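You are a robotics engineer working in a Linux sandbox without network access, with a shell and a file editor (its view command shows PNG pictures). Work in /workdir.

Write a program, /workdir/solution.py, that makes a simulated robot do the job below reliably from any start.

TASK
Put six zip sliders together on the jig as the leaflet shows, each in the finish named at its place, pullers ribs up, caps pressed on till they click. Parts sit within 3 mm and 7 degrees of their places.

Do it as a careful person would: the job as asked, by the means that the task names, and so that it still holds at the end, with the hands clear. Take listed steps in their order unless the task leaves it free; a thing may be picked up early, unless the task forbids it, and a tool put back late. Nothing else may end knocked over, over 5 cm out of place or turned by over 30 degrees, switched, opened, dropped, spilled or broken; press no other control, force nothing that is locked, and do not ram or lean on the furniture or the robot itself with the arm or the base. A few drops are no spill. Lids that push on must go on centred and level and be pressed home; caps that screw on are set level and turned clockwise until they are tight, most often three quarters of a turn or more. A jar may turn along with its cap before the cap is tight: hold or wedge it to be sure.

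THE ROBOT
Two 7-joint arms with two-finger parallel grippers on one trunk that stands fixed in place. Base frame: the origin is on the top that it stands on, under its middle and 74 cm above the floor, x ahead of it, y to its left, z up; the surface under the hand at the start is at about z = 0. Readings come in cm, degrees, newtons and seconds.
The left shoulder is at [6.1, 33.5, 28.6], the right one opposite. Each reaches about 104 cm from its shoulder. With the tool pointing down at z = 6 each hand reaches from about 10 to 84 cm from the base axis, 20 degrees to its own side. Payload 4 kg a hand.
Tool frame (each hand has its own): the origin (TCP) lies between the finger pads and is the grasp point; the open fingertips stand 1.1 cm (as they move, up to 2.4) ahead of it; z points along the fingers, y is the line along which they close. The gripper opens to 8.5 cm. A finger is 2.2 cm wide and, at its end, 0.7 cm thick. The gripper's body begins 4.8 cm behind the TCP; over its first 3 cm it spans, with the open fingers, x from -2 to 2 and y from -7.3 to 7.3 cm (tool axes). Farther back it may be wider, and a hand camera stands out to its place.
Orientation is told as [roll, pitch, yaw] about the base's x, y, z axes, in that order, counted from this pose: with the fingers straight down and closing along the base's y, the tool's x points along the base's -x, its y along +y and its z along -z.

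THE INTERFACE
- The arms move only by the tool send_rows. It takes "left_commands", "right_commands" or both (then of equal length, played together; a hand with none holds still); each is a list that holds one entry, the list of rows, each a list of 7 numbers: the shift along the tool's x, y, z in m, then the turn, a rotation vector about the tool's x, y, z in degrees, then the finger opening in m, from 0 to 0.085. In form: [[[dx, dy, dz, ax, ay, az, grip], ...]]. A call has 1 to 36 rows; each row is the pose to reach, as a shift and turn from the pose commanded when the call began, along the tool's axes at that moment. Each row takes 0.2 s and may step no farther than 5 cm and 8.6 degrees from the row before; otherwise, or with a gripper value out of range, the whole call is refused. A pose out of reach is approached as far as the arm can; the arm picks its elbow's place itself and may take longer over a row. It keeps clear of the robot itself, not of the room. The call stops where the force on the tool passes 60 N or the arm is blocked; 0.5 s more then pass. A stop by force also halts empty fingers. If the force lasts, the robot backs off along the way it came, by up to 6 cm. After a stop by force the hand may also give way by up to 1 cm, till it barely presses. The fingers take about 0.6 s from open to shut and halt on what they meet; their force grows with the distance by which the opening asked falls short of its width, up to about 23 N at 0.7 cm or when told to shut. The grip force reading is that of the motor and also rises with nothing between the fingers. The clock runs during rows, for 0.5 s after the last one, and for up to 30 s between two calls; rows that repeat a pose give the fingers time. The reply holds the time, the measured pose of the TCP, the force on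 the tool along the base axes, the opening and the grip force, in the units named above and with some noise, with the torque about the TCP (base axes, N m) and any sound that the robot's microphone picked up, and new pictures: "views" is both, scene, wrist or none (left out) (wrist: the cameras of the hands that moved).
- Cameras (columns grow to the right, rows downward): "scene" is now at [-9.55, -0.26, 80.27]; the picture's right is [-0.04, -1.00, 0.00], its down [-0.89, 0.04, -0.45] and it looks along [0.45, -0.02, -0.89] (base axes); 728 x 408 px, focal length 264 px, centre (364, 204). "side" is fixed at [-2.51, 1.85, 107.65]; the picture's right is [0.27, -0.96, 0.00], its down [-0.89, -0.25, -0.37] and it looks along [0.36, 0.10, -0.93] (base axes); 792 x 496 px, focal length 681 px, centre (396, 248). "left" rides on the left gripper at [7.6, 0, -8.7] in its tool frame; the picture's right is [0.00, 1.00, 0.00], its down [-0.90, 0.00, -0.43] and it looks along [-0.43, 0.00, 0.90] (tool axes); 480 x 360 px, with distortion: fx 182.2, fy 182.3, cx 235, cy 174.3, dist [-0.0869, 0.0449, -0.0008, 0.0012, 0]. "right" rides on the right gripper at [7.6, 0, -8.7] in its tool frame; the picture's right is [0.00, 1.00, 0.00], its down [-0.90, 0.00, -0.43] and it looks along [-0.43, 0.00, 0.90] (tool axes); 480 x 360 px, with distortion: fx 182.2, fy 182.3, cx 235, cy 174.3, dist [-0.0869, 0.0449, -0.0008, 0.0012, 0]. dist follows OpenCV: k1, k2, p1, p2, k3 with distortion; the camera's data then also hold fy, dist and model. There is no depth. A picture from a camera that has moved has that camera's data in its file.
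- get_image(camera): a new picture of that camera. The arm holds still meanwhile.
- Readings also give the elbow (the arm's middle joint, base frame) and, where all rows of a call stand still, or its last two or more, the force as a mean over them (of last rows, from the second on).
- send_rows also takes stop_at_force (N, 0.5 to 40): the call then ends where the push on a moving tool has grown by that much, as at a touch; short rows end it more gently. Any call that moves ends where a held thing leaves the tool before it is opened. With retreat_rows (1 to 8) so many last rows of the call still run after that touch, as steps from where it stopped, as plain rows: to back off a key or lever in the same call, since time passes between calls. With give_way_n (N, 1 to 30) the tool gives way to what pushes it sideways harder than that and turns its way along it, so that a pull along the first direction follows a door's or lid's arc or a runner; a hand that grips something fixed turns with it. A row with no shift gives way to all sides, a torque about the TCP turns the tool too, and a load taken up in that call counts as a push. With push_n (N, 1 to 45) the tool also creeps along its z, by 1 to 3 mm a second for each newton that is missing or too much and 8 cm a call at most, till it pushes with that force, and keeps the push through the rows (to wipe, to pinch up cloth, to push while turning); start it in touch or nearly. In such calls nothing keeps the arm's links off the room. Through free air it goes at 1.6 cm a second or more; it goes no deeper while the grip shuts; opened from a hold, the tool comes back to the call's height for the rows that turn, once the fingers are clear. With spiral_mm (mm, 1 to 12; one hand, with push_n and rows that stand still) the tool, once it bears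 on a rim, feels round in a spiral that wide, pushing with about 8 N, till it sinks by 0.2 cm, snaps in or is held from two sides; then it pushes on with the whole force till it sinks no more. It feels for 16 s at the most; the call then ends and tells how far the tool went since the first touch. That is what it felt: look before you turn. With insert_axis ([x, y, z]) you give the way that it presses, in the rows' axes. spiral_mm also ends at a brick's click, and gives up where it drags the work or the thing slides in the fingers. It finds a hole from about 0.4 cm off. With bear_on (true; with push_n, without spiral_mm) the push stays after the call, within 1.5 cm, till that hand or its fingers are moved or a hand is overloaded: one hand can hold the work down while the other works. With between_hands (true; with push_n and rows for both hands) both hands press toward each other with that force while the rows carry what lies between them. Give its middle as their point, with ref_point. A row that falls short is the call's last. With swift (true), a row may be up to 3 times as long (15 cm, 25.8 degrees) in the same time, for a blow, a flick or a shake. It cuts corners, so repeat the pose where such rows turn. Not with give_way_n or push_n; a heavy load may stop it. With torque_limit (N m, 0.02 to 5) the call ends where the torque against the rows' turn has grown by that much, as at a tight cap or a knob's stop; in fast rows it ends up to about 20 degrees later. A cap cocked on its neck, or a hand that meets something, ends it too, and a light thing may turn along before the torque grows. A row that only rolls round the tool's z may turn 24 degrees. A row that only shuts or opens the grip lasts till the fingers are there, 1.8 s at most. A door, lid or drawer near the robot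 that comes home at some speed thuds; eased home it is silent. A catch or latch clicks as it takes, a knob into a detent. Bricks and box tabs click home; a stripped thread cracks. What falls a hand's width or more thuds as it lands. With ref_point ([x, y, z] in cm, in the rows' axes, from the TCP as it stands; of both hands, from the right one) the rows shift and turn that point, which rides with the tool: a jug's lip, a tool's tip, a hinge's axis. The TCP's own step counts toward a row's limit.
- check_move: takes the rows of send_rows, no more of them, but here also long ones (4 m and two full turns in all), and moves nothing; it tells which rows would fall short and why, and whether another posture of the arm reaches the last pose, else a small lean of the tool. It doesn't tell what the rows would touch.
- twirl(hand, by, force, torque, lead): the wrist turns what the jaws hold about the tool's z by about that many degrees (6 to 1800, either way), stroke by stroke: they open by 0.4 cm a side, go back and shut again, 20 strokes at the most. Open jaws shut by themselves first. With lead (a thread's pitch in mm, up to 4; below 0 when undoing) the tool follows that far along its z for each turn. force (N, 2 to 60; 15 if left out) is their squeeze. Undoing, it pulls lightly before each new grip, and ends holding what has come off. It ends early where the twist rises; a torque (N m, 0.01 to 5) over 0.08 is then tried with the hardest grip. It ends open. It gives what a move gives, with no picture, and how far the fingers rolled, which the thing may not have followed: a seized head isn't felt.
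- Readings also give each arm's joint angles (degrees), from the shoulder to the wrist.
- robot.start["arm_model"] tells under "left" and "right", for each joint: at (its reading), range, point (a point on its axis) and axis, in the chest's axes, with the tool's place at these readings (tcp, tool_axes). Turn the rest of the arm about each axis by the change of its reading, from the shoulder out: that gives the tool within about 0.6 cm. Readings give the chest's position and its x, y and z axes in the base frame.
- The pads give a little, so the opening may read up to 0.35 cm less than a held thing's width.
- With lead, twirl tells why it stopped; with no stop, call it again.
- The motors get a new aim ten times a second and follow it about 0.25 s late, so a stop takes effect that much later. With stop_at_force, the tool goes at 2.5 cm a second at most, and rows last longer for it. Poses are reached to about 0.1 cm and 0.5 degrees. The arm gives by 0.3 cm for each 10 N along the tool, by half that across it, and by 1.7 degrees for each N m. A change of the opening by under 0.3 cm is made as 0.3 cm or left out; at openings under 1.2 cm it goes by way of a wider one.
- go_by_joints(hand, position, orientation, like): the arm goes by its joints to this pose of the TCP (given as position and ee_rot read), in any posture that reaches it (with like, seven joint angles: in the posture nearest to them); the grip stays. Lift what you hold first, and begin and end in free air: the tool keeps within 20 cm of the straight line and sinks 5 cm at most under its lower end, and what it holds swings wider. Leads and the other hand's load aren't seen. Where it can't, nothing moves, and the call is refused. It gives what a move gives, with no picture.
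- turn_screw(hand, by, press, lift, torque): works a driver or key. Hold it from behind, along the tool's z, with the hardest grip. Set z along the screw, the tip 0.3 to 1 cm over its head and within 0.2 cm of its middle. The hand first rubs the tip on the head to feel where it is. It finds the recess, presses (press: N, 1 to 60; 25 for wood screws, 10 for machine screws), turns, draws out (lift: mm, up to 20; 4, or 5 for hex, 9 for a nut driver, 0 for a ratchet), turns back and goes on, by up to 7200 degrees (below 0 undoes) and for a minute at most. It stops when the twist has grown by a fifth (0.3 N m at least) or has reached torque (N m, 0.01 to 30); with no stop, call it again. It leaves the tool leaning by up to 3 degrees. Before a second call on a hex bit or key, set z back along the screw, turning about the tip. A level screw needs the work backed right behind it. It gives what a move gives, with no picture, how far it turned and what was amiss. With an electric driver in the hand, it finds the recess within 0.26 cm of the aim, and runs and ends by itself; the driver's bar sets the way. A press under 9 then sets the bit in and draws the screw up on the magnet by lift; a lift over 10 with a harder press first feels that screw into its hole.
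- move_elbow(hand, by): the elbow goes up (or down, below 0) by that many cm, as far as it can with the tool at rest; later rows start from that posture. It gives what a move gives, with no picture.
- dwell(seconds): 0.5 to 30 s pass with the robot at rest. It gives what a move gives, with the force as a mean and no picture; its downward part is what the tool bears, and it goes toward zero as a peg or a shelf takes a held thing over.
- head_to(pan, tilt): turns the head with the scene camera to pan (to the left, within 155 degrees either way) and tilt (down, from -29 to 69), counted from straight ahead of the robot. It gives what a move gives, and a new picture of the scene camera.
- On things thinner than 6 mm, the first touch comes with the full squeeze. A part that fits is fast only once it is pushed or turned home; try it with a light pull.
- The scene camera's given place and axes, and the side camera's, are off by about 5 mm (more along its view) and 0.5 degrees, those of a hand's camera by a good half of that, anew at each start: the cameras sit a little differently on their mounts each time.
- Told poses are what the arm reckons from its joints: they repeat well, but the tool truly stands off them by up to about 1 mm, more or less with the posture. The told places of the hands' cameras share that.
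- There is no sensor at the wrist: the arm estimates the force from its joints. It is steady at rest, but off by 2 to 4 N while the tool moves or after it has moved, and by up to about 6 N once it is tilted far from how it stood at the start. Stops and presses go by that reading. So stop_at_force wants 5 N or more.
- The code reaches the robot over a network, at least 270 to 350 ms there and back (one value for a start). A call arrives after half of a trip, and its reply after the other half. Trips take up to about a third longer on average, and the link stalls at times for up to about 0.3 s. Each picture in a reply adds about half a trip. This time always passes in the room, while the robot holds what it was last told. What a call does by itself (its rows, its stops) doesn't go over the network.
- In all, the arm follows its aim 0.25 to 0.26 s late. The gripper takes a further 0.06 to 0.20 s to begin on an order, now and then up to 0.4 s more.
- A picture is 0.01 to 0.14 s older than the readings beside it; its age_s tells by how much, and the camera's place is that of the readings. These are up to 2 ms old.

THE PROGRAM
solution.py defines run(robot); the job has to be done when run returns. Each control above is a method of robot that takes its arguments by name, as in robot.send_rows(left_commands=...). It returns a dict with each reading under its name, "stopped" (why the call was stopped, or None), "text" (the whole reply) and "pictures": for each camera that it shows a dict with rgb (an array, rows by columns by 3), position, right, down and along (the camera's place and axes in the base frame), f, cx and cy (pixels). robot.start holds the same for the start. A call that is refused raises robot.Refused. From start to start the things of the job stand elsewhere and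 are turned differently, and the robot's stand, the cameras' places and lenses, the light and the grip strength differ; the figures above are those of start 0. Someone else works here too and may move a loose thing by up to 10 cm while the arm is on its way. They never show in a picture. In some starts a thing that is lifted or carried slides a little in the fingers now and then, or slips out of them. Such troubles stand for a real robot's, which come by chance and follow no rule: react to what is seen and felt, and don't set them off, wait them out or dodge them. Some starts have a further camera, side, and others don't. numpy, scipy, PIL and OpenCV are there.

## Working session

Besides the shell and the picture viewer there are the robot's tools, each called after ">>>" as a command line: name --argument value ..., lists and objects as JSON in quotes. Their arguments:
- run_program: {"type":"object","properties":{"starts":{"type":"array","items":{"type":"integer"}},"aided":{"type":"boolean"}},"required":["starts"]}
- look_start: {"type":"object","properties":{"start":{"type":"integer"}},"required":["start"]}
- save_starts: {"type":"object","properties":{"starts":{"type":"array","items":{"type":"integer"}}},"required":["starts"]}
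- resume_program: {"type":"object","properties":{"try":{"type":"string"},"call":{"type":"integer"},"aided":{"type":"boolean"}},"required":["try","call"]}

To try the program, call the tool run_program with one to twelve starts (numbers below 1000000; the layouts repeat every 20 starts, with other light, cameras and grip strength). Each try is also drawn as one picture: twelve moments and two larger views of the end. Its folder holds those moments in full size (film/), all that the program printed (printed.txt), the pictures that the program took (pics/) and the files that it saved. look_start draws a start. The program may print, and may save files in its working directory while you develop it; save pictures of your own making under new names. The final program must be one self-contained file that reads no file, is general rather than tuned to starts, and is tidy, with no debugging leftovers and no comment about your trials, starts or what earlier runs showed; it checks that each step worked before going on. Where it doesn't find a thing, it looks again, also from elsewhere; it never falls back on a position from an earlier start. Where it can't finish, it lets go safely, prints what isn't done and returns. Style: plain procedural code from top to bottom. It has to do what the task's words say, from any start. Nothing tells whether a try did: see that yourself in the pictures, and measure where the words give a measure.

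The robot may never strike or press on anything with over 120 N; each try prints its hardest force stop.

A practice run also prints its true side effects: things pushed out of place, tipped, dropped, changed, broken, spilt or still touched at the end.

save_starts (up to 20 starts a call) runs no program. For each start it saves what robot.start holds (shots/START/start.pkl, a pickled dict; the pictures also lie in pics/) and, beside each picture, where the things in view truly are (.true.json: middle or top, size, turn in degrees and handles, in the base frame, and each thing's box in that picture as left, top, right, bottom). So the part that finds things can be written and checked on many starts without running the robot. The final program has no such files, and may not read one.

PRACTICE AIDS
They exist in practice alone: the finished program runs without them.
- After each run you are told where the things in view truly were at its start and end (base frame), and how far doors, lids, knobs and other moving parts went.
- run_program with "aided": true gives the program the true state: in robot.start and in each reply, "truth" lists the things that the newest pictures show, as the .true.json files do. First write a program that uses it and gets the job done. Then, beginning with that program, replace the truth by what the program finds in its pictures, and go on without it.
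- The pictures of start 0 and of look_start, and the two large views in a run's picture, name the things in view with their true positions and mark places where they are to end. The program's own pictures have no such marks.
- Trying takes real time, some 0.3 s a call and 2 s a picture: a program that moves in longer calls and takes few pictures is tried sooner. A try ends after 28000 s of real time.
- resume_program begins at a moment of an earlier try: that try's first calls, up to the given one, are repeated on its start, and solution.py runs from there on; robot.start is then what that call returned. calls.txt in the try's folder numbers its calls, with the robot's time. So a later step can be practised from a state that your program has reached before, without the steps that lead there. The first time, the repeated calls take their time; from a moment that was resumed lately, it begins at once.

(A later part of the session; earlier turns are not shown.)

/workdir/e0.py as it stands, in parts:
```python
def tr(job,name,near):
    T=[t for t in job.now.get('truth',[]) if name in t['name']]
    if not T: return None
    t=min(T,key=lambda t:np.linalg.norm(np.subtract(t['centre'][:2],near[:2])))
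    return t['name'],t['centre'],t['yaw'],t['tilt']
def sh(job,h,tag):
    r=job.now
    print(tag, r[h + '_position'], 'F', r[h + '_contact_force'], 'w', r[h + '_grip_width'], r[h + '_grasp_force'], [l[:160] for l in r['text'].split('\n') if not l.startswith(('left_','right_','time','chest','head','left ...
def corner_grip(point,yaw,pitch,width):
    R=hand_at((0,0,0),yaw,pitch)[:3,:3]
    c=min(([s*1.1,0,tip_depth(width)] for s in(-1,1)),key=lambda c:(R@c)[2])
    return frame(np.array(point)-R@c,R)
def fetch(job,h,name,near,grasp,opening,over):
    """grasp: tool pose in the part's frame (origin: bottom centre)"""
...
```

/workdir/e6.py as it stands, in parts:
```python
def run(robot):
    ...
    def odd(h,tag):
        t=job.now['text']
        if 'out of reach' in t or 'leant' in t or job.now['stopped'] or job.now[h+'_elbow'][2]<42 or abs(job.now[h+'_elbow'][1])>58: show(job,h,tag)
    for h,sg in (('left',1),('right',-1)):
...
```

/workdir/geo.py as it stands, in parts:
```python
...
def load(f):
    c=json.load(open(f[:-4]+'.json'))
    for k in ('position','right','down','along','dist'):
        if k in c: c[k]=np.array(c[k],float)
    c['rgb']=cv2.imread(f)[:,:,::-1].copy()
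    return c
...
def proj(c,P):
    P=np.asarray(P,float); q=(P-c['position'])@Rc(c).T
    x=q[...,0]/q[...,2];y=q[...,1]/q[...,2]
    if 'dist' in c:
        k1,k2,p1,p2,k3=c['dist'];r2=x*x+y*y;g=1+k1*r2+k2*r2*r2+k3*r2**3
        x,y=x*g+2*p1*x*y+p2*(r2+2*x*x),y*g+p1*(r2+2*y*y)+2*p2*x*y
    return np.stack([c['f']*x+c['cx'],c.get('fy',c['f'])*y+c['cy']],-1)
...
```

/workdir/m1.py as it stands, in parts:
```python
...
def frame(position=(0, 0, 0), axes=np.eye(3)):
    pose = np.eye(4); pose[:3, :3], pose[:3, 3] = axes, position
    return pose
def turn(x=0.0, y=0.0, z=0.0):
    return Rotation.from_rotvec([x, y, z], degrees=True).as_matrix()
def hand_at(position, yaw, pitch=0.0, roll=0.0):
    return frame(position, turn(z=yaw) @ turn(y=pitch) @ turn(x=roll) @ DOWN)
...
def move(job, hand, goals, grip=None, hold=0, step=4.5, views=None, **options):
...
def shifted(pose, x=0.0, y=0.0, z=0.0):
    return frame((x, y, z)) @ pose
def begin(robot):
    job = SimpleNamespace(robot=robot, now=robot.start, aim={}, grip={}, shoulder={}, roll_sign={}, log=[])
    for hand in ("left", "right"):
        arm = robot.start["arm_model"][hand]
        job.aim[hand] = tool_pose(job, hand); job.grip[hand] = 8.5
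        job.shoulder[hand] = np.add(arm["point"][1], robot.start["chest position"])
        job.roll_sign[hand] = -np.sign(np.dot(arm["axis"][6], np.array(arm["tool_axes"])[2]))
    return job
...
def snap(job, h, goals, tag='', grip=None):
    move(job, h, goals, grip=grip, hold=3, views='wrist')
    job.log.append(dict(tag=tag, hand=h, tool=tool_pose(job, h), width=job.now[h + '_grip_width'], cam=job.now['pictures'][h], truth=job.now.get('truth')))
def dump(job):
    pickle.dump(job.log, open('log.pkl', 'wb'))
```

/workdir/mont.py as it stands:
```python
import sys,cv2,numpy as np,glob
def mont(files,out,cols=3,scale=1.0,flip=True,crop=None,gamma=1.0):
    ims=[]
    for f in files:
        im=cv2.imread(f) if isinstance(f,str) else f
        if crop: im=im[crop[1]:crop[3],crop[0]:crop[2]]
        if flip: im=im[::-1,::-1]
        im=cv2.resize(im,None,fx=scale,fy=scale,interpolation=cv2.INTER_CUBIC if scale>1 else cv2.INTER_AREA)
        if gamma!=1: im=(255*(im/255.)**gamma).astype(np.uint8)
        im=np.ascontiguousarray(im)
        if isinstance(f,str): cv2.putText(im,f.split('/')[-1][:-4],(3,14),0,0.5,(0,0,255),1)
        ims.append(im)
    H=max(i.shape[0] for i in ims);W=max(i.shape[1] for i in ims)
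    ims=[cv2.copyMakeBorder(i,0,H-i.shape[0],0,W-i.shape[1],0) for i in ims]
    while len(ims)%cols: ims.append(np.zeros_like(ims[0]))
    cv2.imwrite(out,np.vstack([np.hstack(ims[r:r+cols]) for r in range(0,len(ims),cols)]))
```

View /workdir/v/a.png

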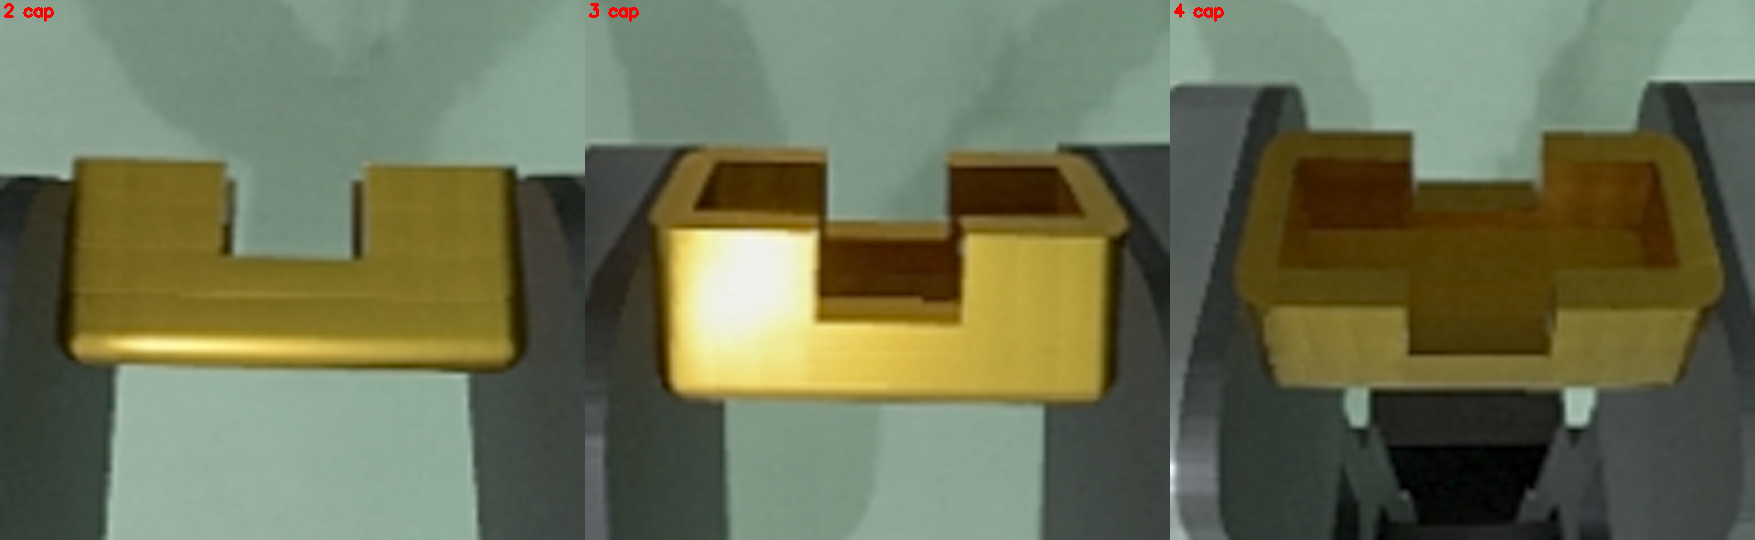

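```bash
cd /workdir && sed -n '24,30p' runs/012_start9/calls.txt; cat > e11.py <<'EOF'
def run(robot):
    job=begin(robot)
    cx,cy=27.73,-1.5; py=cy+14; h='right'
    job.jig=frame([cx,cy,1.9]); job.grip[h]=0
    g=hand_at([0,0,2.41+0.2],180); P=frame([cx-1.94,py,3.0])@g
    sh(job,h,'start')
    for d in OFFS:
        Q=shifted(P,*d)
        move(job,h,[shifted(Q,z=1.2),shifted(Q,z=0.8)],hold=2); sh(job,h,'over %s'%(d,))
        move(job,h,[shifted(Q,z=-0.5)],step=0.15,hold=2); sh(job,h,'  down')
        if 'snap' in job.now['text']: break
        move(job,h,[shifted(job.aim[h],z=1.6)],hold=1)
    snap(job,h,[],'set'); print(tr(job,'gold slider cap',P[:3,3]),tr(job,'gold slider puller',P[:3,3]),tr(job,'gold slider body',P[:3,3]))
EOF
(echo "OFFS=[(.35,0),(0,.3),(.25,0),(0,-.22),(-.18,0),(0,.16),(.12,0),(0,-.1)]"; cat m1.py m2.py e0.py e11.py) > solution.py; python3 -m py_compile solution.py
```

```text
24 60.8 s send_rows
25 62.9 s send_rows
26 66.3 s send_rows
27 68.0 s send_rows
28 69.8 s send_rows
29 71.5 s send_rows
30 73.2 s send_rows
```

>>> resume_program --try "012_start9" --call 26 --aided true

```text
start 9: the program ran to its end; ended at 117 s after 25 calls; force stops 0; side effects: zs cap0 is still touched; picture: runs/014_start9/film.png
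truly, at the start (base frame, cm): gold slider body middle [29.5, 21.1, 1.7], turned -78.0 degrees; gold slider puller middle [39.5, 6.2, 1.9], turned -93.0 degrees; black slider body middle [26.6, 37.3, 0.8], turned 172.0 degrees; black slider puller middle [39.5, -14.6, 1.9], turned -92.0 degrees; silver slider body middle [43.1, 22.2, 1.7], turned -168.0 degrees; silver slider puller middle [39.5, 11.6, 1.9], turned -88.0 degrees; black slider body middle [14.2, 18.1, 1.1], turned 88.0 degrees; black slider puller middle [39.5, 1.2, 1.9], turned -89.0 degrees; silver slider body middle [20.9, 20.3, 1.7], turned -132.0 degrees; silver slider puller middle [39.5, -9.1, 1.9], turned -87.0 degrees; gold slider body middle [30.0, 32.2, 1.5], turned -6.0 degrees; gold slider puller middle [39.5, -4.1, 1.9], turned -91.0 degrees; gold slider cap middle [37.0, -24.1, 1.3], turned -83.0 degrees; black slider cap middle [14.8, -30.6, 0.5], turned 26.0 degrees; silver slider cap middle [30.9, -26.2, 1.3], turned 15.0 degrees; black slider cap middle [26.0, -21.2, 1.3], turned -176.0 degrees
truly, at the end (base frame, cm): gold slider body middle [26.0, 12.5, 2.7], turned -90.0 degrees; gold slider puller middle [28.6, 12.4, 3.2], turned -88.0 degrees; black slider body middle [26.6, 37.3, 0.8], turned 172.0 degrees; black slider puller middle [39.5, -14.6, 1.9], turned -92.0 degrees; silver slider body middle [43.1, 22.2, 1.7], turned -168.0 degrees; silver slider puller middle [39.5, 11.6, 1.9], turned -88.0 degrees; black slider body middle [14.2, 18.1, 1.1], turned 88.0 degrees; black slider puller middle [39.5, 1.2, 1.9], turned -89.0 degrees; silver slider body middle [20.9, 20.3, 1.7], turned -132.0 degrees; silver slider puller middle [39.5, -9.1, 1.9], turned -87.0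 degrees; gold slider body middle [30.0, 32.2, 1.5], turned -5.0 degrees; gold slider puller middle [39.5, -4.1, 1.9], turned -91.0 degrees; gold slider cap middle [25.8, 12.4, 4.7], turned -90.0 degrees; black slider cap middle [14.8, -30.6, 0.5], turned 26.0 degrees; silver slider cap middle [30.9, -26.2, 1.3], turned 15.0 degrees; black slider cap middle [26.0, -21.2, 1.3], turned -176.0 degrees
start [25.84, 12.51, 6.49] F [0.5, 1.7, 0.7] w 0.92 36.6 
over (0.35, 0) [26.18, 12.46, 6.45] F [0.5, 0.8, 0.2] w 0.92 36.7 
  down [26.21, 12.57, 6.01] F [0.0, -1.8, 16.8] w 0.92 36.2 
over (0, 0.3) [25.77, 12.75, 6.42] F [0.7, 1.0, 1.7] w 0.92 36.2 
  down [25.84, 12.88, 6.16] F [-1.2, -3.8, 20.5] w 0.92 36.2 
over (0.25, 0) [26.06, 12.53, 6.44] F [0.9, 0.4, 1.0] w 0.92 37.3 
  down [26.05, 12.56, 5.96] F [-0.2, -1.6, 17.1] w 0.92 36.7 
over (0, -0.22) [25.74, 12.28, 6.48] F [0.5, 1.0, 1.5] w 0.92 36.4 
  down [25.77, 12.34, 6.15] F [-2.0, -3.6, 19.6] w 0.92 36.6 
over (-0.18, 0) [25.56, 12.5, 6.41] F [-0.1, 1.7, 0.3] w 0.92 36.7 
  down [25.6, 12.54, 6.14] F [-1.8, -3.1, 19.9] w 0.92 36.9 
over (0, 0.16) [25.78, 12.61, 6.47] F [1.3, 1.2, 1.6] w 0.92 36.8 
  down [25.79, 12.67, 6.05] F [-1.0, -3.5, 18.5] w 0.92 37.0 
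over (0.12, 0) [25.92, 12.5, 6.41] F [0.3, 1.0, 1.1] w 0.92 36.7 
  down [25.81, 12.56, 5.68] F [-1.8, -1.1, 11.8] w 0.92 37.2 
over (0, -0.1) [25.78, 12.4, 6.41] F [1.4, 2.1, 1.0] w 0.92 36.5 
  down [25.78, 12.48, 5.68] F [-0.7, 1.5, 10.0] w 0.92 36.9 
('gold slider cap', [25.8, 12.4, 4.7], -90.0, 7) ('gold slider puller', [28.6, 12.4, 3.2], -88.0, 0) ('gold slider body', [26.0, 12.5, 2.7], -90.0, 0)
```

```bash
cd /workdir && cat > t1.py <<'EOF'
import pickle,numpy as np,cv2
from mont import mont
from geo import proj
ims=[]
for r in ('007_start9','007_start1'):
    L=pickle.load(open(f'runs/{r}/log.pkl','rb'))
    for e in L:
        if isinstance(e['tag'],tuple) and e['tag'][0] in('pre','side'):
            c={k:(np.array(v) if isinstance(v,list) else v) for k,v in e['cam'].items()}
            u=np.clip(proj(c,e['tag'][1]['centre']).round().astype(int),42,[438,318])
            ims.append(np.ascontiguousarray(c['rgb'][u[1]-42:u[1]+42,u[0]-42:u[0]+42,::-1]))
mont(ims,'v/a.png',cols=10,scale=2.2)
EOF
python3 t1.py
```

```text
(no output)
```

View /workdir/v/a.png

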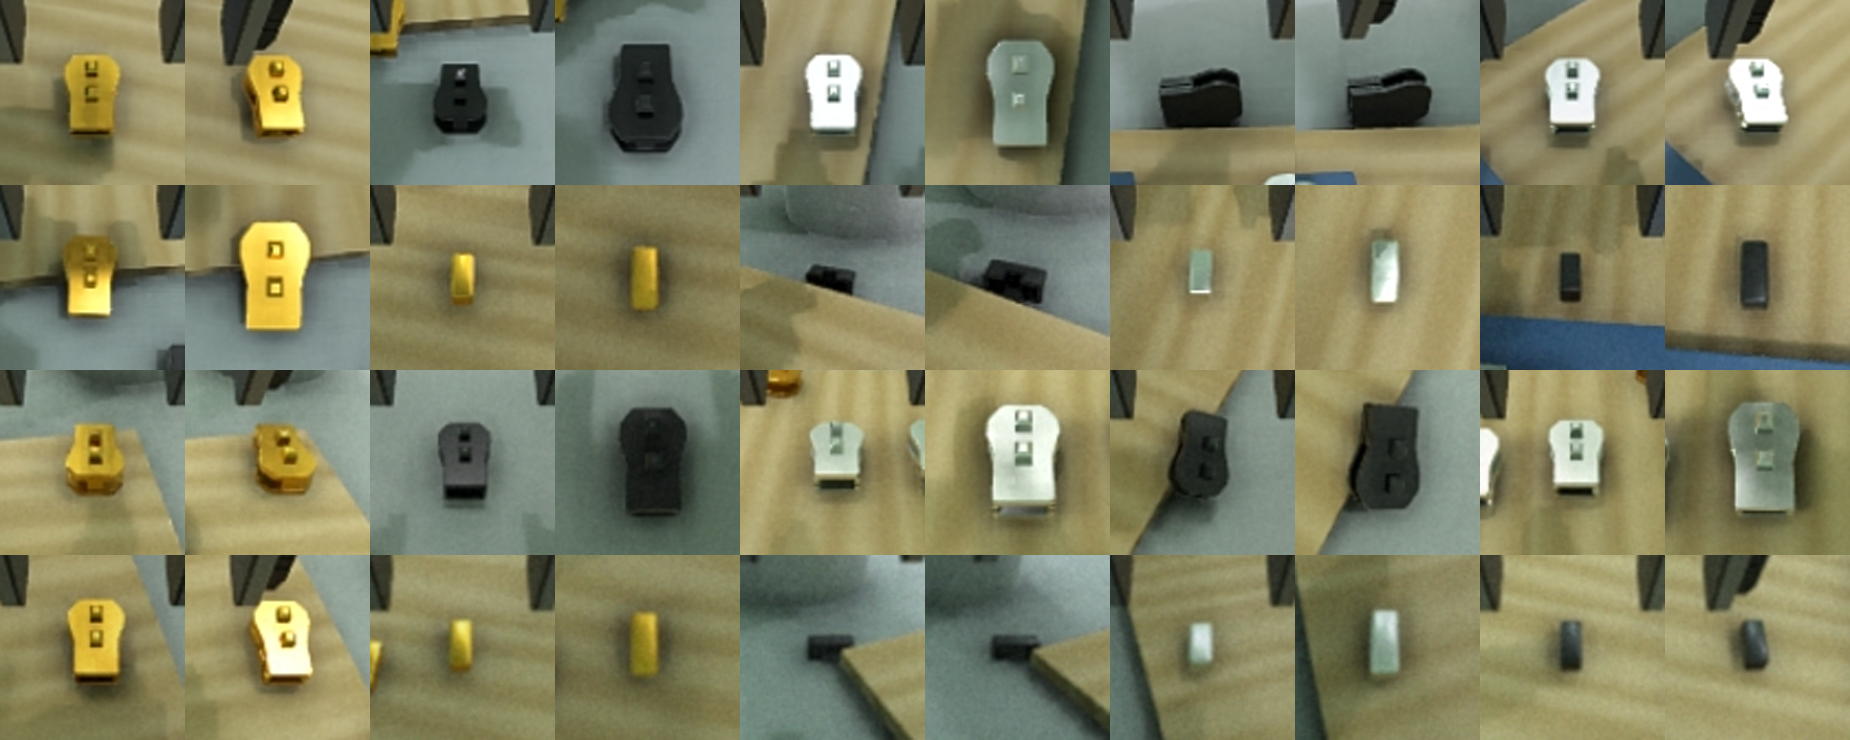

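```bash
cd /workdir && cat > e12.py <<'EOF'
def run(robot):
    job=begin(robot)
    job.jig=frame([27.73,-1.5,1.9])
    park={'left':hand_at([36,48,28],200),'right':hand_at([36,-48,28],160)}
    for h in park: move(job,h,[shifted(job.aim[h],z=3),park[h]])
    h='left'
    g=corner_grip([0.85,0,-0.35],180,-15,1.7); P=frame([37,24.5,1.3])@g
    P=frame([35,22,1.3])@g
    fetch(job,h,'silver slider puller',[39.5,11.6],g,3.0,P)
    move(job,h,[],grip=3.0,hold=3); c=[35,22]
    for pitch,depth,grip in ((0,0.1,0),(0,0.1,1.4),(0,0.3,0),(0,0.0,1.0),(-15,0.1,0),(-15,0.1,1.4),(-5,0.1,0)):
        snap(job,h,[shifted(job.aim[h],z=3)],'pre',grip=2.4)
        _,c,yaw,tilt=tr(job,'silver slider puller',c)
        U=frame([c[0],c[1],0.9],turn(z=yaw+90))
        G=U@(corner_grip([0.3,0,-depth],180,pitch,1.7) if pitch else hand_at([0,0,2.41-depth],180))
        move(job,h,[shifted(G,z=1),G],hold=2)
        move(job,h,[G],grip=grip,hold=4); sh(job,h,'shut %s %s %s tilt %s'%(pitch,depth,grip,tilt))
        ok=move(job,h,[shifted(G,z=0.8),shifted(G,x=-3,z=.8),shifted(G,x=3,z=.8),shifted(G,x=-3,z=.8),shifted(G,x=3,z=.8),shifted(G,z=.8)],step=1.5,hold=5)
        print('   ',ok,job.now[h+'_grip_width'],job.now['stopped'])
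        if ok: move(job,h,[shifted(G,z=0.2)],hold=2)
        move(job,h,[],grip=3.0,hold=3)
    dump(job)
EOF
cat m1.py m2.py e0.py e12.py > solution.py; python3 -m py_compile solution.py
```

```text
(no output)
```

>>> run_program --starts '[9]' --aided true

```text
start 9: the program ran to its end; ended at 121 s after 50 calls; force stops 0; side effects: none; picture: runs/015_start9/film.png
truly, at the start (base frame, cm): gold slider body middle [29.5, 21.1, 1.7], turned -78.0 degrees; gold slider puller middle [39.5, 6.2, 1.9], turned -93.0 degrees; black slider body middle [26.6, 37.3, 0.8], turned 172.0 degrees; black slider puller middle [39.5, -14.6, 1.9], turned -92.0 degrees; silver slider body middle [43.1, 22.2, 1.7], turned -168.0 degrees; silver slider puller middle [39.5, 11.6, 1.9], turned -88.0 degrees; black slider body middle [14.2, 18.1, 1.1], turned 88.0 degrees; black slider puller middle [39.5, 1.2, 1.9], turned -89.0 degrees; silver slider body middle [20.9, 20.3, 1.7], turned -132.0 degrees; silver slider puller middle [39.5, -9.1, 1.9], turned -87.0 degrees; gold slider body middle [30.0, 32.2, 1.5], turned -6.0 degrees; gold slider puller middle [39.5, -4.1, 1.9], turned -91.0 degrees; gold slider cap middle [37.0, -24.1, 1.3], turned -83.0 degrees; black slider cap middle [14.8, -30.6, 0.5], turned 26.0 degrees; silver slider cap middle [30.9, -26.2, 1.3], turned 15.0 degrees; black slider cap middle [26.0, -21.2, 1.3], turned -176.0 degrees
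truly, at the end (base frame, cm): gold slider body middle [27.5, 21.0, 1.7], turned -77.0 degrees; gold slider puller middle [39.5, 6.2, 1.9], turned -93.0 degrees; black slider body middle [26.6, 37.3, 0.8], turned 172.0 degrees; black slider puller middle [39.5, -14.6, 1.9], turned -92.0 degrees; silver slider body middle [43.1, 22.2, 1.7], turned -168.0 degrees; silver slider puller middle [34.9, 22.0, 1.0], turned -91.0 degrees; black slider body middle [14.2, 18.1, 1.1], turned 88.0 degrees; black slider puller middle [39.5, 1.2, 1.9], turned -89.0 degrees; silver slider body middle [20.9, 20.3, 1.7], turned -132.0 degrees; silver slider puller middle [39.5, -9.1, 1.9], turned -87.0 degrees; gold slider body middle [30.0, 32.2, 1.5], turned -6.0 degrees; gold slider puller middle [39.5, -4.1, 1.9], turned -91.0 degrees; gold slider cap middle [37.0, -24.1, 1.3], turned -83.0 degrees; black slider cap middle [14.8, -30.6, 0.5], turned 26.0 degrees; silver slider cap middle [30.9, -26.2, 1.3], turned 15.0 degrees; black slider cap middle [26.0, -21.2, 1.3], turned -176.0 degrees
shut [39.89, 11.58, 4.07] F [1.2, -0.5, 1.1] w 1.68 36.8 
shut 0 0.1 0 tilt 0 [35.02, 21.94, 3.33] F [-1.3, 0.9, 5.2] w 1.68 32.3 
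    True 1.68 None
shut 0 0.1 1.4 tilt 0 [34.97, 21.82, 3.34] F [-1.2, -0.3, 5.3] w 1.68 10.1 
    False 1.37 stopped in row 3 (left hand): the held thing left the tool; the commanded pose is now the measured one
shut 0 0.3 0 tilt 0 [35.03, 21.87, 3.32] F [-1.6, 0.1, 11.2] w 1.68 36.7 
    True 1.68 None
shut 0 0.0 1.0 tilt 0 [35.02, 21.98, 3.56] F [0.4, -0.8, 5.8] w 0.95 0.4 
    True 0.92 None
shut -15 0.1 0 tilt 0 [34.88, 22.06, 3.51] F [0.8, -0.9, 2.9] w 1.68 37.1 
    True 1.68 None
shut -15 0.1 1.4 tilt 0 [34.87, 21.99, 3.53] F [-1.0, 0.2, 4.4] w 1.68 11.2 
    True 1.65 None
shut -5 0.1 0 tilt 0 [34.46, 21.86, 3.59] F [0.6, -1.4, 9.7] w 0.0 27.0 
    False 0.0 stopped in row 3 (left hand): the held thing left the tool; the commanded pose is now the measured one
```

```bash
cd /workdir && sed -i "s/job.now\[h+'_elbow'\]\[2\]<42 or abs(job.now\[h+'_elbow'\]\[1\])>58: show(job,h,tag)/False: print(tag,job.now[h+'_position'],job.now['stopped'],'out of reach' in t,'leant' in t)/" e6.py && grep -n "print(tag" e6.py | cut -c1-200; cat m1.py m2.py e6.py > solution.py; python3 -m py_compile solution.py
```

```text
11:        if 'out of reach' in t or 'leant' in t or job.now['stopped'] or False: print(tag,job.now[h+'_position'],job.now['stopped'],'out of reach' in t,'leant' in t)
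```

>>> run_program --starts '[25,35,39,20,27,32,37,23]' --aided true

```text
start 25: the program ran to its end; ended at 190 s after 59 calls; force stops 0; side effects: none; picture: runs/016_start25/film.png
truly, at the start (base frame, cm): gold slider body middle [18.9, 29.2, 1.7], turned -162.0 degrees; gold slider puller middle [39.5, 16.2, 1.9], turned -93.0 degrees; black slider body middle [26.7, 47.0, 0.8], turned 1.0 degrees; black slider puller middle [39.5, -4.6, 1.9], turned -92.0 degrees; silver slider body middle [18.9, 43.1, 0.8], turned -73.0 degrees; silver slider puller middle [39.5, 21.6, 1.9], turned -88.0 degrees; black slider body middle [37.0, 31.1, 1.7], turned -92.0 degrees; black slider puller middle [39.5, 11.2, 1.9], turned -89.0 degrees; silver slider body middle [42.5, 38.3, 1.7], turned 4.0 degrees; silver slider puller middle [39.5, 0.9, 1.9], turned -87.0 degrees; gold slider body middle [34.4, 45.6, 0.8], turned 47.0 degrees; gold slider puller middle [39.5, 5.9, 1.9], turned -91.0 degrees; gold slider cap middle [32.6, -14.5, 1.3], turned 128.0 degrees; black slider cap middle [14.9, -24.9, 0.5], turned 14.0 degrees; silver slider cap middle [29.5, -20.3, 1.3], turned -93.0 degrees; black slider cap middle [26.9, -15.5, 1.3], turned 52.0 degrees
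truly, at the end (base frame, cm): gold slider body middle [18.9, 29.2, 1.7], turned -162.0 degrees; gold slider puller middle [39.5, 16.2, 1.9], turned -93.0 degrees; black slider body middle [26.7, 47.0, 0.8], turned 1.0 degrees; black slider puller middle [39.5, -4.6, 1.9], turned -92.0 degrees; silver slider body middle [18.9, 43.1, 0.8], turned -73.0 degrees; silver slider puller middle [39.5, 21.6, 1.9], turned -88.0 degrees; black slider body middle [37.0, 31.1, 1.7], turned -92.0 degrees; black slider puller middle [39.5, 11.2, 1.9], turned -89.0 degrees; silver slider body middle [42.5, 38.3, 1.7], turned 4.0 degrees; silver slider puller middle [39.5, 0.9, 1.9], turned -87.0 degrees; gold slider body middle [34.4, 45.6, 0.8], turned 47.0 degrees; gold slider puller middle [39.5, 5.9, 1.9], turned -91.0 degrees; gold slider cap middle [32.6, -14.5, 1.3], turned 128.0 degrees; black slider cap middle [14.9, -24.9, 0.5], turned 14.0 degrees; silver slider cap middle [29.5, -20.3, 1.3], turned -93.0 degrees; black slider cap middle [26.9, -15.5, 1.3], turned 52.0 degrees
16 things

start 35: the program ran to its end; ended at 176 s after 56 calls; force stops 0; side effects: none; picture: runs/016_start35/film.png
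truly, at the start (base frame, cm): gold slider body middle [47.4, 16.5, 1.7], turned 79.0 degrees; gold slider puller middle [44.5, 1.2, 1.9], turned -93.0 degrees; black slider body middle [32.4, 23.0, 1.7], turned -20.0 degrees; black slider puller middle [44.5, -19.6, 1.9], turned -92.0 degrees; silver slider body middle [50.0, 23.5, 1.7], turned -91.0 degrees; silver slider puller middle [44.5, 6.6, 1.9], turned -88.0 degrees; black slider body middle [25.3, 13.9, 1.7], turned 106.0 degrees; black slider puller middle [44.5, -3.8, 1.9], turned -89.0 degrees; silver slider body middle [19.6, 12.4, 1.3], turned 20.0 degrees; silver slider puller middle [44.5, -14.1, 1.9], turned -87.0 degrees; gold slider body middle [39.3, 31.3, 0.8], turned -176.0 degrees; gold slider puller middle [44.5, -9.1, 1.9], turned -91.0 degrees; gold slider cap middle [38.9, -31.3, 1.3], turned -133.0 degrees; black slider cap middle [20.7, -34.0, 1.0], turned -130.0 degrees; silver slider cap middle [35.9, -36.5, 1.3], turned 113.0 degrees; black slider cap middle [34.8, -30.3, 1.3], turned -44.0 degrees
truly, at the end (base frame, cm): gold slider body middle [47.4, 16.5, 1.7], turned 79.0 degrees; gold slider puller middle [44.5, 1.2, 1.9], turned -93.0 degrees; black slider body middle [32.4, 23.0, 1.7], turned -20.0 degrees; black slider puller middle [44.5, -19.6, 1.9], turned -92.0 degrees; silver slider body middle [50.0, 23.5, 1.7], turned -91.0 degrees; silver slider puller middle [44.5, 6.6, 1.9], turned -88.0 degrees; black slider body middle [25.3, 13.9, 1.7], turned 106.0 degrees; black slider puller middle [44.5, -3.8, 1.9], turned -89.0 degrees; silver slider body middle [19.6, 12.4, 1.3], turned 20.0 degrees; silver slider puller middle [44.5, -14.1, 1.9], turned -87.0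 degrees; gold slider body middle [39.3, 31.3, 0.8], turned -176.0 degrees; gold slider puller middle [44.5, -9.1, 1.9], turned -91.0 degrees; gold slider cap middle [38.9, -31.3, 1.3], turned -133.0 degrees; black slider cap middle [20.7, -34.0, 1.0], turned -130.0 degrees; silver slider cap middle [35.9, -36.5, 1.3], turned 113.0 degrees; black slider cap middle [34.8, -30.3, 1.3], turned -44.0 degrees
16 things

start 39: the program ran to its end; ended at 162 s after 54 calls; force stops 0; side effects: none; picture: runs/016_start39/film.png
truly, at the start (base frame, cm): gold slider body middle [35.4, 18.1, 1.7], turned 58.0 degrees; gold slider puller middle [44.5, 1.2, 1.9], turned -93.0 degrees; black slider body middle [34.1, 32.7, 0.8], turned -116.0 degrees; black slider puller middle [44.5, -19.6, 1.9], turned -92.0 degrees; silver slider body middle [46.8, 16.4, 1.7], turned 151.0 degrees; silver slider puller middle [44.5, 6.6, 1.9], turned -88.0 degrees; black slider body middle [43.0, 23.6, 1.7], turned -141.0 degrees; black slider puller middle [44.5, -3.8, 1.9], turned -89.0 degrees; silver slider body middle [23.2, 27.3, 1.3], turned -88.0 degrees; silver slider puller middle [44.5, -14.1, 1.9], turned -87.0 degrees; gold slider body middle [27.4, 32.2, 0.8], turned 54.0 degrees; gold slider puller middle [44.5, -9.1, 1.9], turned -91.0 degrees; gold slider cap middle [42.0, -29.1, 1.3], turned -83.0 degrees; black slider cap middle [22.8, -44.9, 0.4], turned -132.0 degrees; silver slider cap middle [35.6, -40.1, 1.0], turned 8.0 degrees; black slider cap middle [34.5, -29.1, 1.3], turned -79.0 degrees
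truly, at the end (base frame, cm): gold slider body middle [35.4, 18.1, 1.7], turned 58.0 degrees; gold slider puller middle [44.5, 1.2, 1.9], turned -93.0 degrees; black slider body middle [34.1, 32.7, 0.8], turned -116.0 degrees; black slider puller middle [44.5, -19.6, 1.9], turned -92.0 degrees; silver slider body middle [41.1, 17.1, 1.7], turned 155.0 degrees; silver slider puller middle [44.5, 6.6, 1.9], turned -88.0 degrees; black slider body middle [43.0, 23.6, 1.7], turned -141.0 degrees; black slider puller middle [44.5, -3.8, 1.9], turned -89.0 degrees; silver slider body middle [23.2, 27.3, 1.3], turned -88.0 degrees; silver slider puller middle [44.5, -14.1, 1.9], turned -87.0 degrees; gold slider body middle [27.4, 32.2, 0.8], turned 54.0 degrees; gold slider puller middle [44.5, -9.1, 1.9], turned -91.0 degrees; gold slider cap middle [42.0, -29.1, 1.3], turned -83.0 degrees; black slider cap middle [22.8, -44.9, 0.4], turned -132.0 degrees; silver slider cap middle [35.6, -40.1, 1.0], turned 8.0 degrees; black slider cap middle [34.5, -29.1, 1.3], turned -79.0 degrees
look [ 22.8 -44.9   0.4] [23.83, -48.94, 7.39] None True False
side [ 22.8 -44.9   0.4] [20.91, -48.87, 7.77] None True False
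16 things

start 20: the program ran to its end; ended at 172 s after 57 calls; force stops 0; side effects: none; picture: runs/016_start20/film.png
truly, at the start (base frame, cm): gold slider body middle [51.5, 31.7, 1.3], turned 59.0 degrees; gold slider puller middle [44.5, 11.2, 1.9], turned -93.0 degrees; black slider body middle [31.9, 42.3, 0.8], turned 123.0 degrees; black slider puller middle [44.5, -9.6, 1.9], turned -92.0 degrees; silver slider body middle [45.3, 35.2, 1.7], turned -96.0 degrees; silver slider puller middle [44.5, 16.6, 1.9], turned -88.0 degrees; black slider body middle [44.9, 27.1, 1.7], turned -39.0 degrees; black slider puller middle [44.5, 6.1, 1.9], turned -89.0 degrees; silver slider body middle [22.2, 34.7, 1.7], turned 118.0 degrees; silver slider puller middle [44.5, -4.2, 1.9], turned -87.0 degrees; gold slider body middle [39.6, 41.1, 0.8], turned -130.0 degrees; gold slider puller middle [44.5, 0.9, 1.9], turned -91.0 degrees; gold slider cap middle [43.6, -21.4, 1.3], turned -47.0 degrees; black slider cap middle [25.3, -28.1, 1.3], turned -160.0 degrees; silver slider cap middle [41.8, -30.6, 0.4], turned 96.0 degrees; black slider cap middle [39.8, -22.0, 1.3], turned -3.0 degrees
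truly, at the end (base frame, cm): gold slider body middle [51.5, 31.7, 1.3], turned 59.0 degrees; gold slider puller middle [44.5, 11.2, 1.9], turned -93.0 degrees; black slider body middle [31.9, 42.3, 0.8], turned 123.0 degrees; black slider puller middle [44.5, -9.6, 1.9], turned -92.0 degrees; silver slider body middle [45.3, 35.2, 1.7], turned -96.0 degrees; silver slider puller middle [44.5, 16.6, 1.9], turned -88.0 degrees; black slider body middle [44.9, 27.1, 1.7], turned -39.0 degrees; black slider puller middle [44.5, 6.1, 1.9], turned -89.0 degrees; silver slider body middle [22.2, 34.7, 1.7], turned 118.0 degrees; silver slider puller middle [44.5, -4.2, 1.9], turned -87.0 degrees; gold slider body middle [39.6, 41.1, 0.8], turned -130.0 degrees; gold slider puller middle [44.5, 0.9, 1.9], turned -91.0 degrees; gold slider cap middle [43.6, -21.4, 1.3], turned -47.0 degrees; black slider cap middle [25.3, -28.1, 1.3], turned -160.0 degrees; silver slider cap middle [41.8, -30.6, 0.4], turned 96.0 degrees; black slider cap middle [39.8, -22.0, 1.3], turned -3.0 degrees
16 things

start 27: the program ran to its end; ended at 176 s after 56 calls; force stops 0; side effects: none; picture: runs/016_start27/film.png
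truly, at the start (base frame, cm): gold slider body middle [34.5, 16.1, 1.7], turned -78.0 degrees; gold slider puller middle [44.5, 1.2, 1.9], turned -93.0 degrees; black slider body middle [33.9, 23.9, 1.7], turned -29.0 degrees; black slider puller middle [44.5, -19.6, 1.9], turned -92.0 degrees; silver slider body middle [44.4, 25.8, 1.7], turned 103.0 degrees; silver slider puller middle [44.5, 6.6, 1.9], turned -88.0 degrees; black slider body middle [49.4, 17.8, 1.7], turned 156.0 degrees; black slider puller middle [44.5, -3.8, 1.9], turned -89.0 degrees; silver slider body middle [20.5, 15.1, 1.6], turned -47.0 degrees; silver slider puller middle [44.5, -14.1, 1.9], turned -87.0 degrees; gold slider body middle [25.7, 32.6, 0.8], turned 55.0 degrees; gold slider puller middle [44.5, -9.1, 1.9], turned -91.0 degrees; gold slider cap middle [45.3, -31.2, 1.3], turned -101.0 degrees; black slider cap middle [29.4, -43.7, 0.4], turned 55.0 degrees; silver slider cap middle [37.5, -35.0, 1.3], turned -179.0 degrees; black slider cap middle [35.7, -31.6, 1.3], turned 89.0 degrees
truly, at the end (base frame, cm): gold slider body middle [34.5, 16.1, 1.7], turned -78.0 degrees; gold slider puller middle [44.5, 1.2, 1.9], turned -93.0 degrees; black slider body middle [33.9, 23.9, 1.7], turned -29.0 degrees; black slider puller middle [44.5, -19.6, 1.9], turned -92.0 degrees; silver slider body middle [44.4, 25.8, 1.7], turned 103.0 degrees; silver slider puller middle [44.5, 6.6, 1.9], turned -88.0 degrees; black slider body middle [49.4, 17.8, 1.7], turned 156.0 degrees; black slider puller middle [44.5, -3.8, 1.9], turned -89.0 degrees; silver slider body middle [20.5, 15.1, 1.6], turned -47.0 degrees; silver slider puller middle [44.5, -14.1, 1.9], turned -87.0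 degrees; gold slider body middle [25.7, 32.6, 0.8], turned 55.0 degrees; gold slider puller middle [44.5, -9.1, 1.9], turned -91.0 degrees; gold slider cap middle [45.3, -31.2, 1.3], turned -101.0 degrees; black slider cap middle [29.4, -43.7, 0.4], turned 55.0 degrees; silver slider cap middle [37.5, -35.0, 1.3], turned -179.0 degrees; black slider cap middle [35.7, -31.6, 1.3], turned 89.0 degrees
16 things

start 32: the program ran to its end; ended at 174 s after 56 calls; force stops 0; side effects: none; picture: runs/016_start32/film.png
truly, at the start (base frame, cm): gold slider body middle [19.7, 5.1, 1.4], turned -125.0 degrees; gold slider puller middle [44.5, 11.2, 1.9], turned -93.0 degrees; black slider body middle [29.3, 41.9, 0.8], turned 116.0 degrees; black slider puller middle [44.5, -9.6, 1.9], turned -92.0 degrees; silver slider body middle [46.3, 30.1, 1.7], turned 10.0 degrees; silver slider puller middle [44.5, 16.6, 1.9], turned -88.0 degrees; black slider body middle [27.4, 26.0, 1.7], turned 117.0 degrees; black slider puller middle [44.5, 6.1, 1.9], turned -89.0 degrees; silver slider body middle [19.7, 12.3, 0.8], turned -171.0 degrees; silver slider puller middle [44.5, -4.2, 1.9], turned -87.0 degrees; gold slider body middle [35.0, 42.4, 0.8], turned 115.0 degrees; gold slider puller middle [44.5, 0.9, 1.9], turned -91.0 degrees; gold slider cap middle [40.8, -20.7, 1.3], turned -156.0 degrees; black slider cap middle [30.0, -26.8, 1.3], turned -153.0 degrees; silver slider cap middle [34.7, -30.6, 0.4], turned -6.0 degrees; black slider cap middle [35.9, -21.5, 1.3], turned -65.0 degrees
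truly, at the end (base frame, cm): gold slider body middle [19.7, 5.1, 1.4], turned -125.0 degrees; gold slider puller middle [44.5, 11.2, 1.9], turned -93.0 degrees; black slider body middle [29.3, 41.9, 0.8], turned 116.0 degrees; black slider puller middle [44.5, -9.6, 1.9], turned -92.0 degrees; silver slider body middle [46.3, 30.1, 1.7], turned 10.0 degrees; silver slider puller middle [44.5, 16.6, 1.9], turned -88.0 degrees; black slider body middle [27.4, 26.0, 1.7], turned 117.0 degrees; black slider puller middle [44.5, 6.1, 1.9], turned -89.0 degrees; silver slider body middle [19.7, 12.3, 0.8], turned -171.0 degrees; silver slider puller middle [44.5, -4.2, 1.9], turned -87.0 degrees; gold slider body middle [35.0, 42.4, 0.8], turned 115.0 degrees; gold slider puller middle [44.5, 0.9, 1.9], turned -91.0 degrees; gold slider cap middle [40.8, -20.7, 1.3], turned -156.0 degrees; black slider cap middle [30.0, -26.8, 1.3], turned -153.0 degrees; silver slider cap middle [34.7, -30.6, 0.4], turned -6.0 degrees; black slider cap middle [35.9, -21.5, 1.3], turned -65.0 degrees
16 things

start 37: the program ran to its end; ended at 176 s after 57 calls; force stops 0; side effects: none; picture: runs/016_start37/film.png
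truly, at the start (base frame, cm): gold slider body middle [47.9, 27.6, 1.4], turned 43.0 degrees; gold slider puller middle [44.5, 1.2, 1.9], turned -93.0 degrees; black slider body middle [27.5, 31.9, 0.8], turned 132.0 degrees; black slider puller middle [44.5, -19.6, 1.9], turned -92.0 degrees; silver slider body middle [19.5, 4.1, 1.3], turned -154.0 degrees; silver slider puller middle [44.5, 6.6, 1.9], turned -88.0 degrees; black slider body middle [44.6, 17.8, 1.7], turned -134.0 degrees; black slider puller middle [44.5, -3.8, 1.9], turned -89.0 degrees; silver slider body middle [21.5, 15.1, 1.7], turned -34.0 degrees; silver slider puller middle [44.5, -14.1, 1.9], turned -87.0 degrees; gold slider body middle [40.2, 32.2, 0.8], turned -68.0 degrees; gold slider puller middle [44.5, -9.1, 1.9], turned -91.0 degrees; gold slider cap middle [38.3, -29.3, 1.3], turned -173.0 degrees; black slider cap middle [23.5, -36.5, 1.3], turned 68.0 degrees; silver slider cap middle [34.5, -35.3, 1.3], turned -93.0 degrees; black slider cap middle [29.9, -26.0, 1.3], turned 102.0 degrees
truly, at the end (base frame, cm): gold slider body middle [47.9, 27.6, 1.4], turned 43.0 degrees; gold slider puller middle [44.5, 1.2, 1.9], turned -93.0 degrees; black slider body middle [27.5, 31.9, 0.8], turned 132.0 degrees; black slider puller middle [44.5, -19.6, 1.9], turned -92.0 degrees; silver slider body middle [19.5, 4.1, 1.3], turned -154.0 degrees; silver slider puller middle [44.5, 6.6, 1.9], turned -88.0 degrees; black slider body middle [44.6, 17.8, 1.7], turned -134.0 degrees; black slider puller middle [44.5, -3.8, 1.9], turned -89.0 degrees; silver slider body middle [21.5, 15.1, 1.7], turned -34.0 degrees; silver slider puller middle [44.5, -14.1, 1.9], turned -87.0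 degrees; gold slider body middle [40.2, 32.2, 0.8], turned -68.0 degrees; gold slider puller middle [44.5, -9.1, 1.9], turned -91.0 degrees; gold slider cap middle [38.3, -29.3, 1.3], turned -173.0 degrees; black slider cap middle [23.5, -36.5, 1.3], turned 68.0 degrees; silver slider cap middle [34.5, -35.3, 1.3], turned -93.0 degrees; black slider cap middle [29.9, -26.0, 1.3], turned 102.0 degrees
16 things

start 23: the program ran to its end; ended at 174 s after 56 calls; force stops 0; side effects: none; picture: runs/016_start23/film.png
truly, at the start (base frame, cm): gold slider body middle [42.3, 33.6, 1.7], turned -172.0 degrees; gold slider puller middle [44.5, 11.2, 1.9], turned -93.0 degrees; black slider body middle [26.0, 41.2, 0.8], turned -98.0 degrees; black slider puller middle [44.5, -9.6, 1.9], turned -92.0 degrees; silver slider body middle [20.4, 35.4, 1.5], turned 137.0 degrees; silver slider puller middle [44.5, 16.6, 1.9], turned -88.0 degrees; black slider body middle [19.4, 13.1, 1.3], turned 69.0 degrees; black slider puller middle [44.5, 6.1, 1.9], turned -89.0 degrees; silver slider body middle [25.8, 25.1, 1.7], turned -175.0 degrees; silver slider puller middle [44.5, -4.2, 1.9], turned -87.0 degrees; gold slider body middle [37.0, 37.9, 1.3], turned -69.0 degrees; gold slider puller middle [44.5, 0.9, 1.9], turned -91.0 degrees; gold slider cap middle [42.2, -20.0, 1.3], turned 15.0 degrees; black slider cap middle [29.2, -29.1, 1.3], turned 97.0 degrees; silver slider cap middle [32.7, -22.2, 1.3], turned -57.0 degrees; black slider cap middle [34.5, -19.1, 1.3], turned -79.0 degrees
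truly, at the end (base frame, cm): gold slider body middle [42.3, 33.6, 1.7], turned -172.0 degrees; gold slider puller middle [44.5, 11.2, 1.9], turned -93.0 degrees; black slider body middle [26.0, 41.2, 0.8], turned -98.0 degrees; black slider puller middle [44.5, -9.6, 1.9], turned -92.0 degrees; silver slider body middle [20.4, 35.4, 1.5], turned 137.0 degrees; silver slider puller middle [44.5, 16.6, 1.9], turned -88.0 degrees; black slider body middle [19.4, 13.1, 1.3], turned 69.0 degrees; black slider puller middle [44.5, 6.1, 1.9], turned -89.0 degrees; silver slider body middle [25.8, 25.1, 1.7], turned -175.0 degrees; silver slider puller middle [44.5, -4.2, 1.9], turned -87.0 degrees; gold slider body middle [37.0, 37.9, 1.3], turned -69.0 degrees; gold slider puller middle [44.5, 0.9, 1.9], turned -91.0 degrees; gold slider cap middle [42.2, -20.0, 1.3], turned 15.0 degrees; black slider cap middle [29.2, -29.1, 1.3], turned 97.0 degrees; silver slider cap middle [32.7, -22.2, 1.3], turned -57.0 degrees; black slider cap middle [34.5, -19.1, 1.3], turned -79.0 degrees
16 things
```

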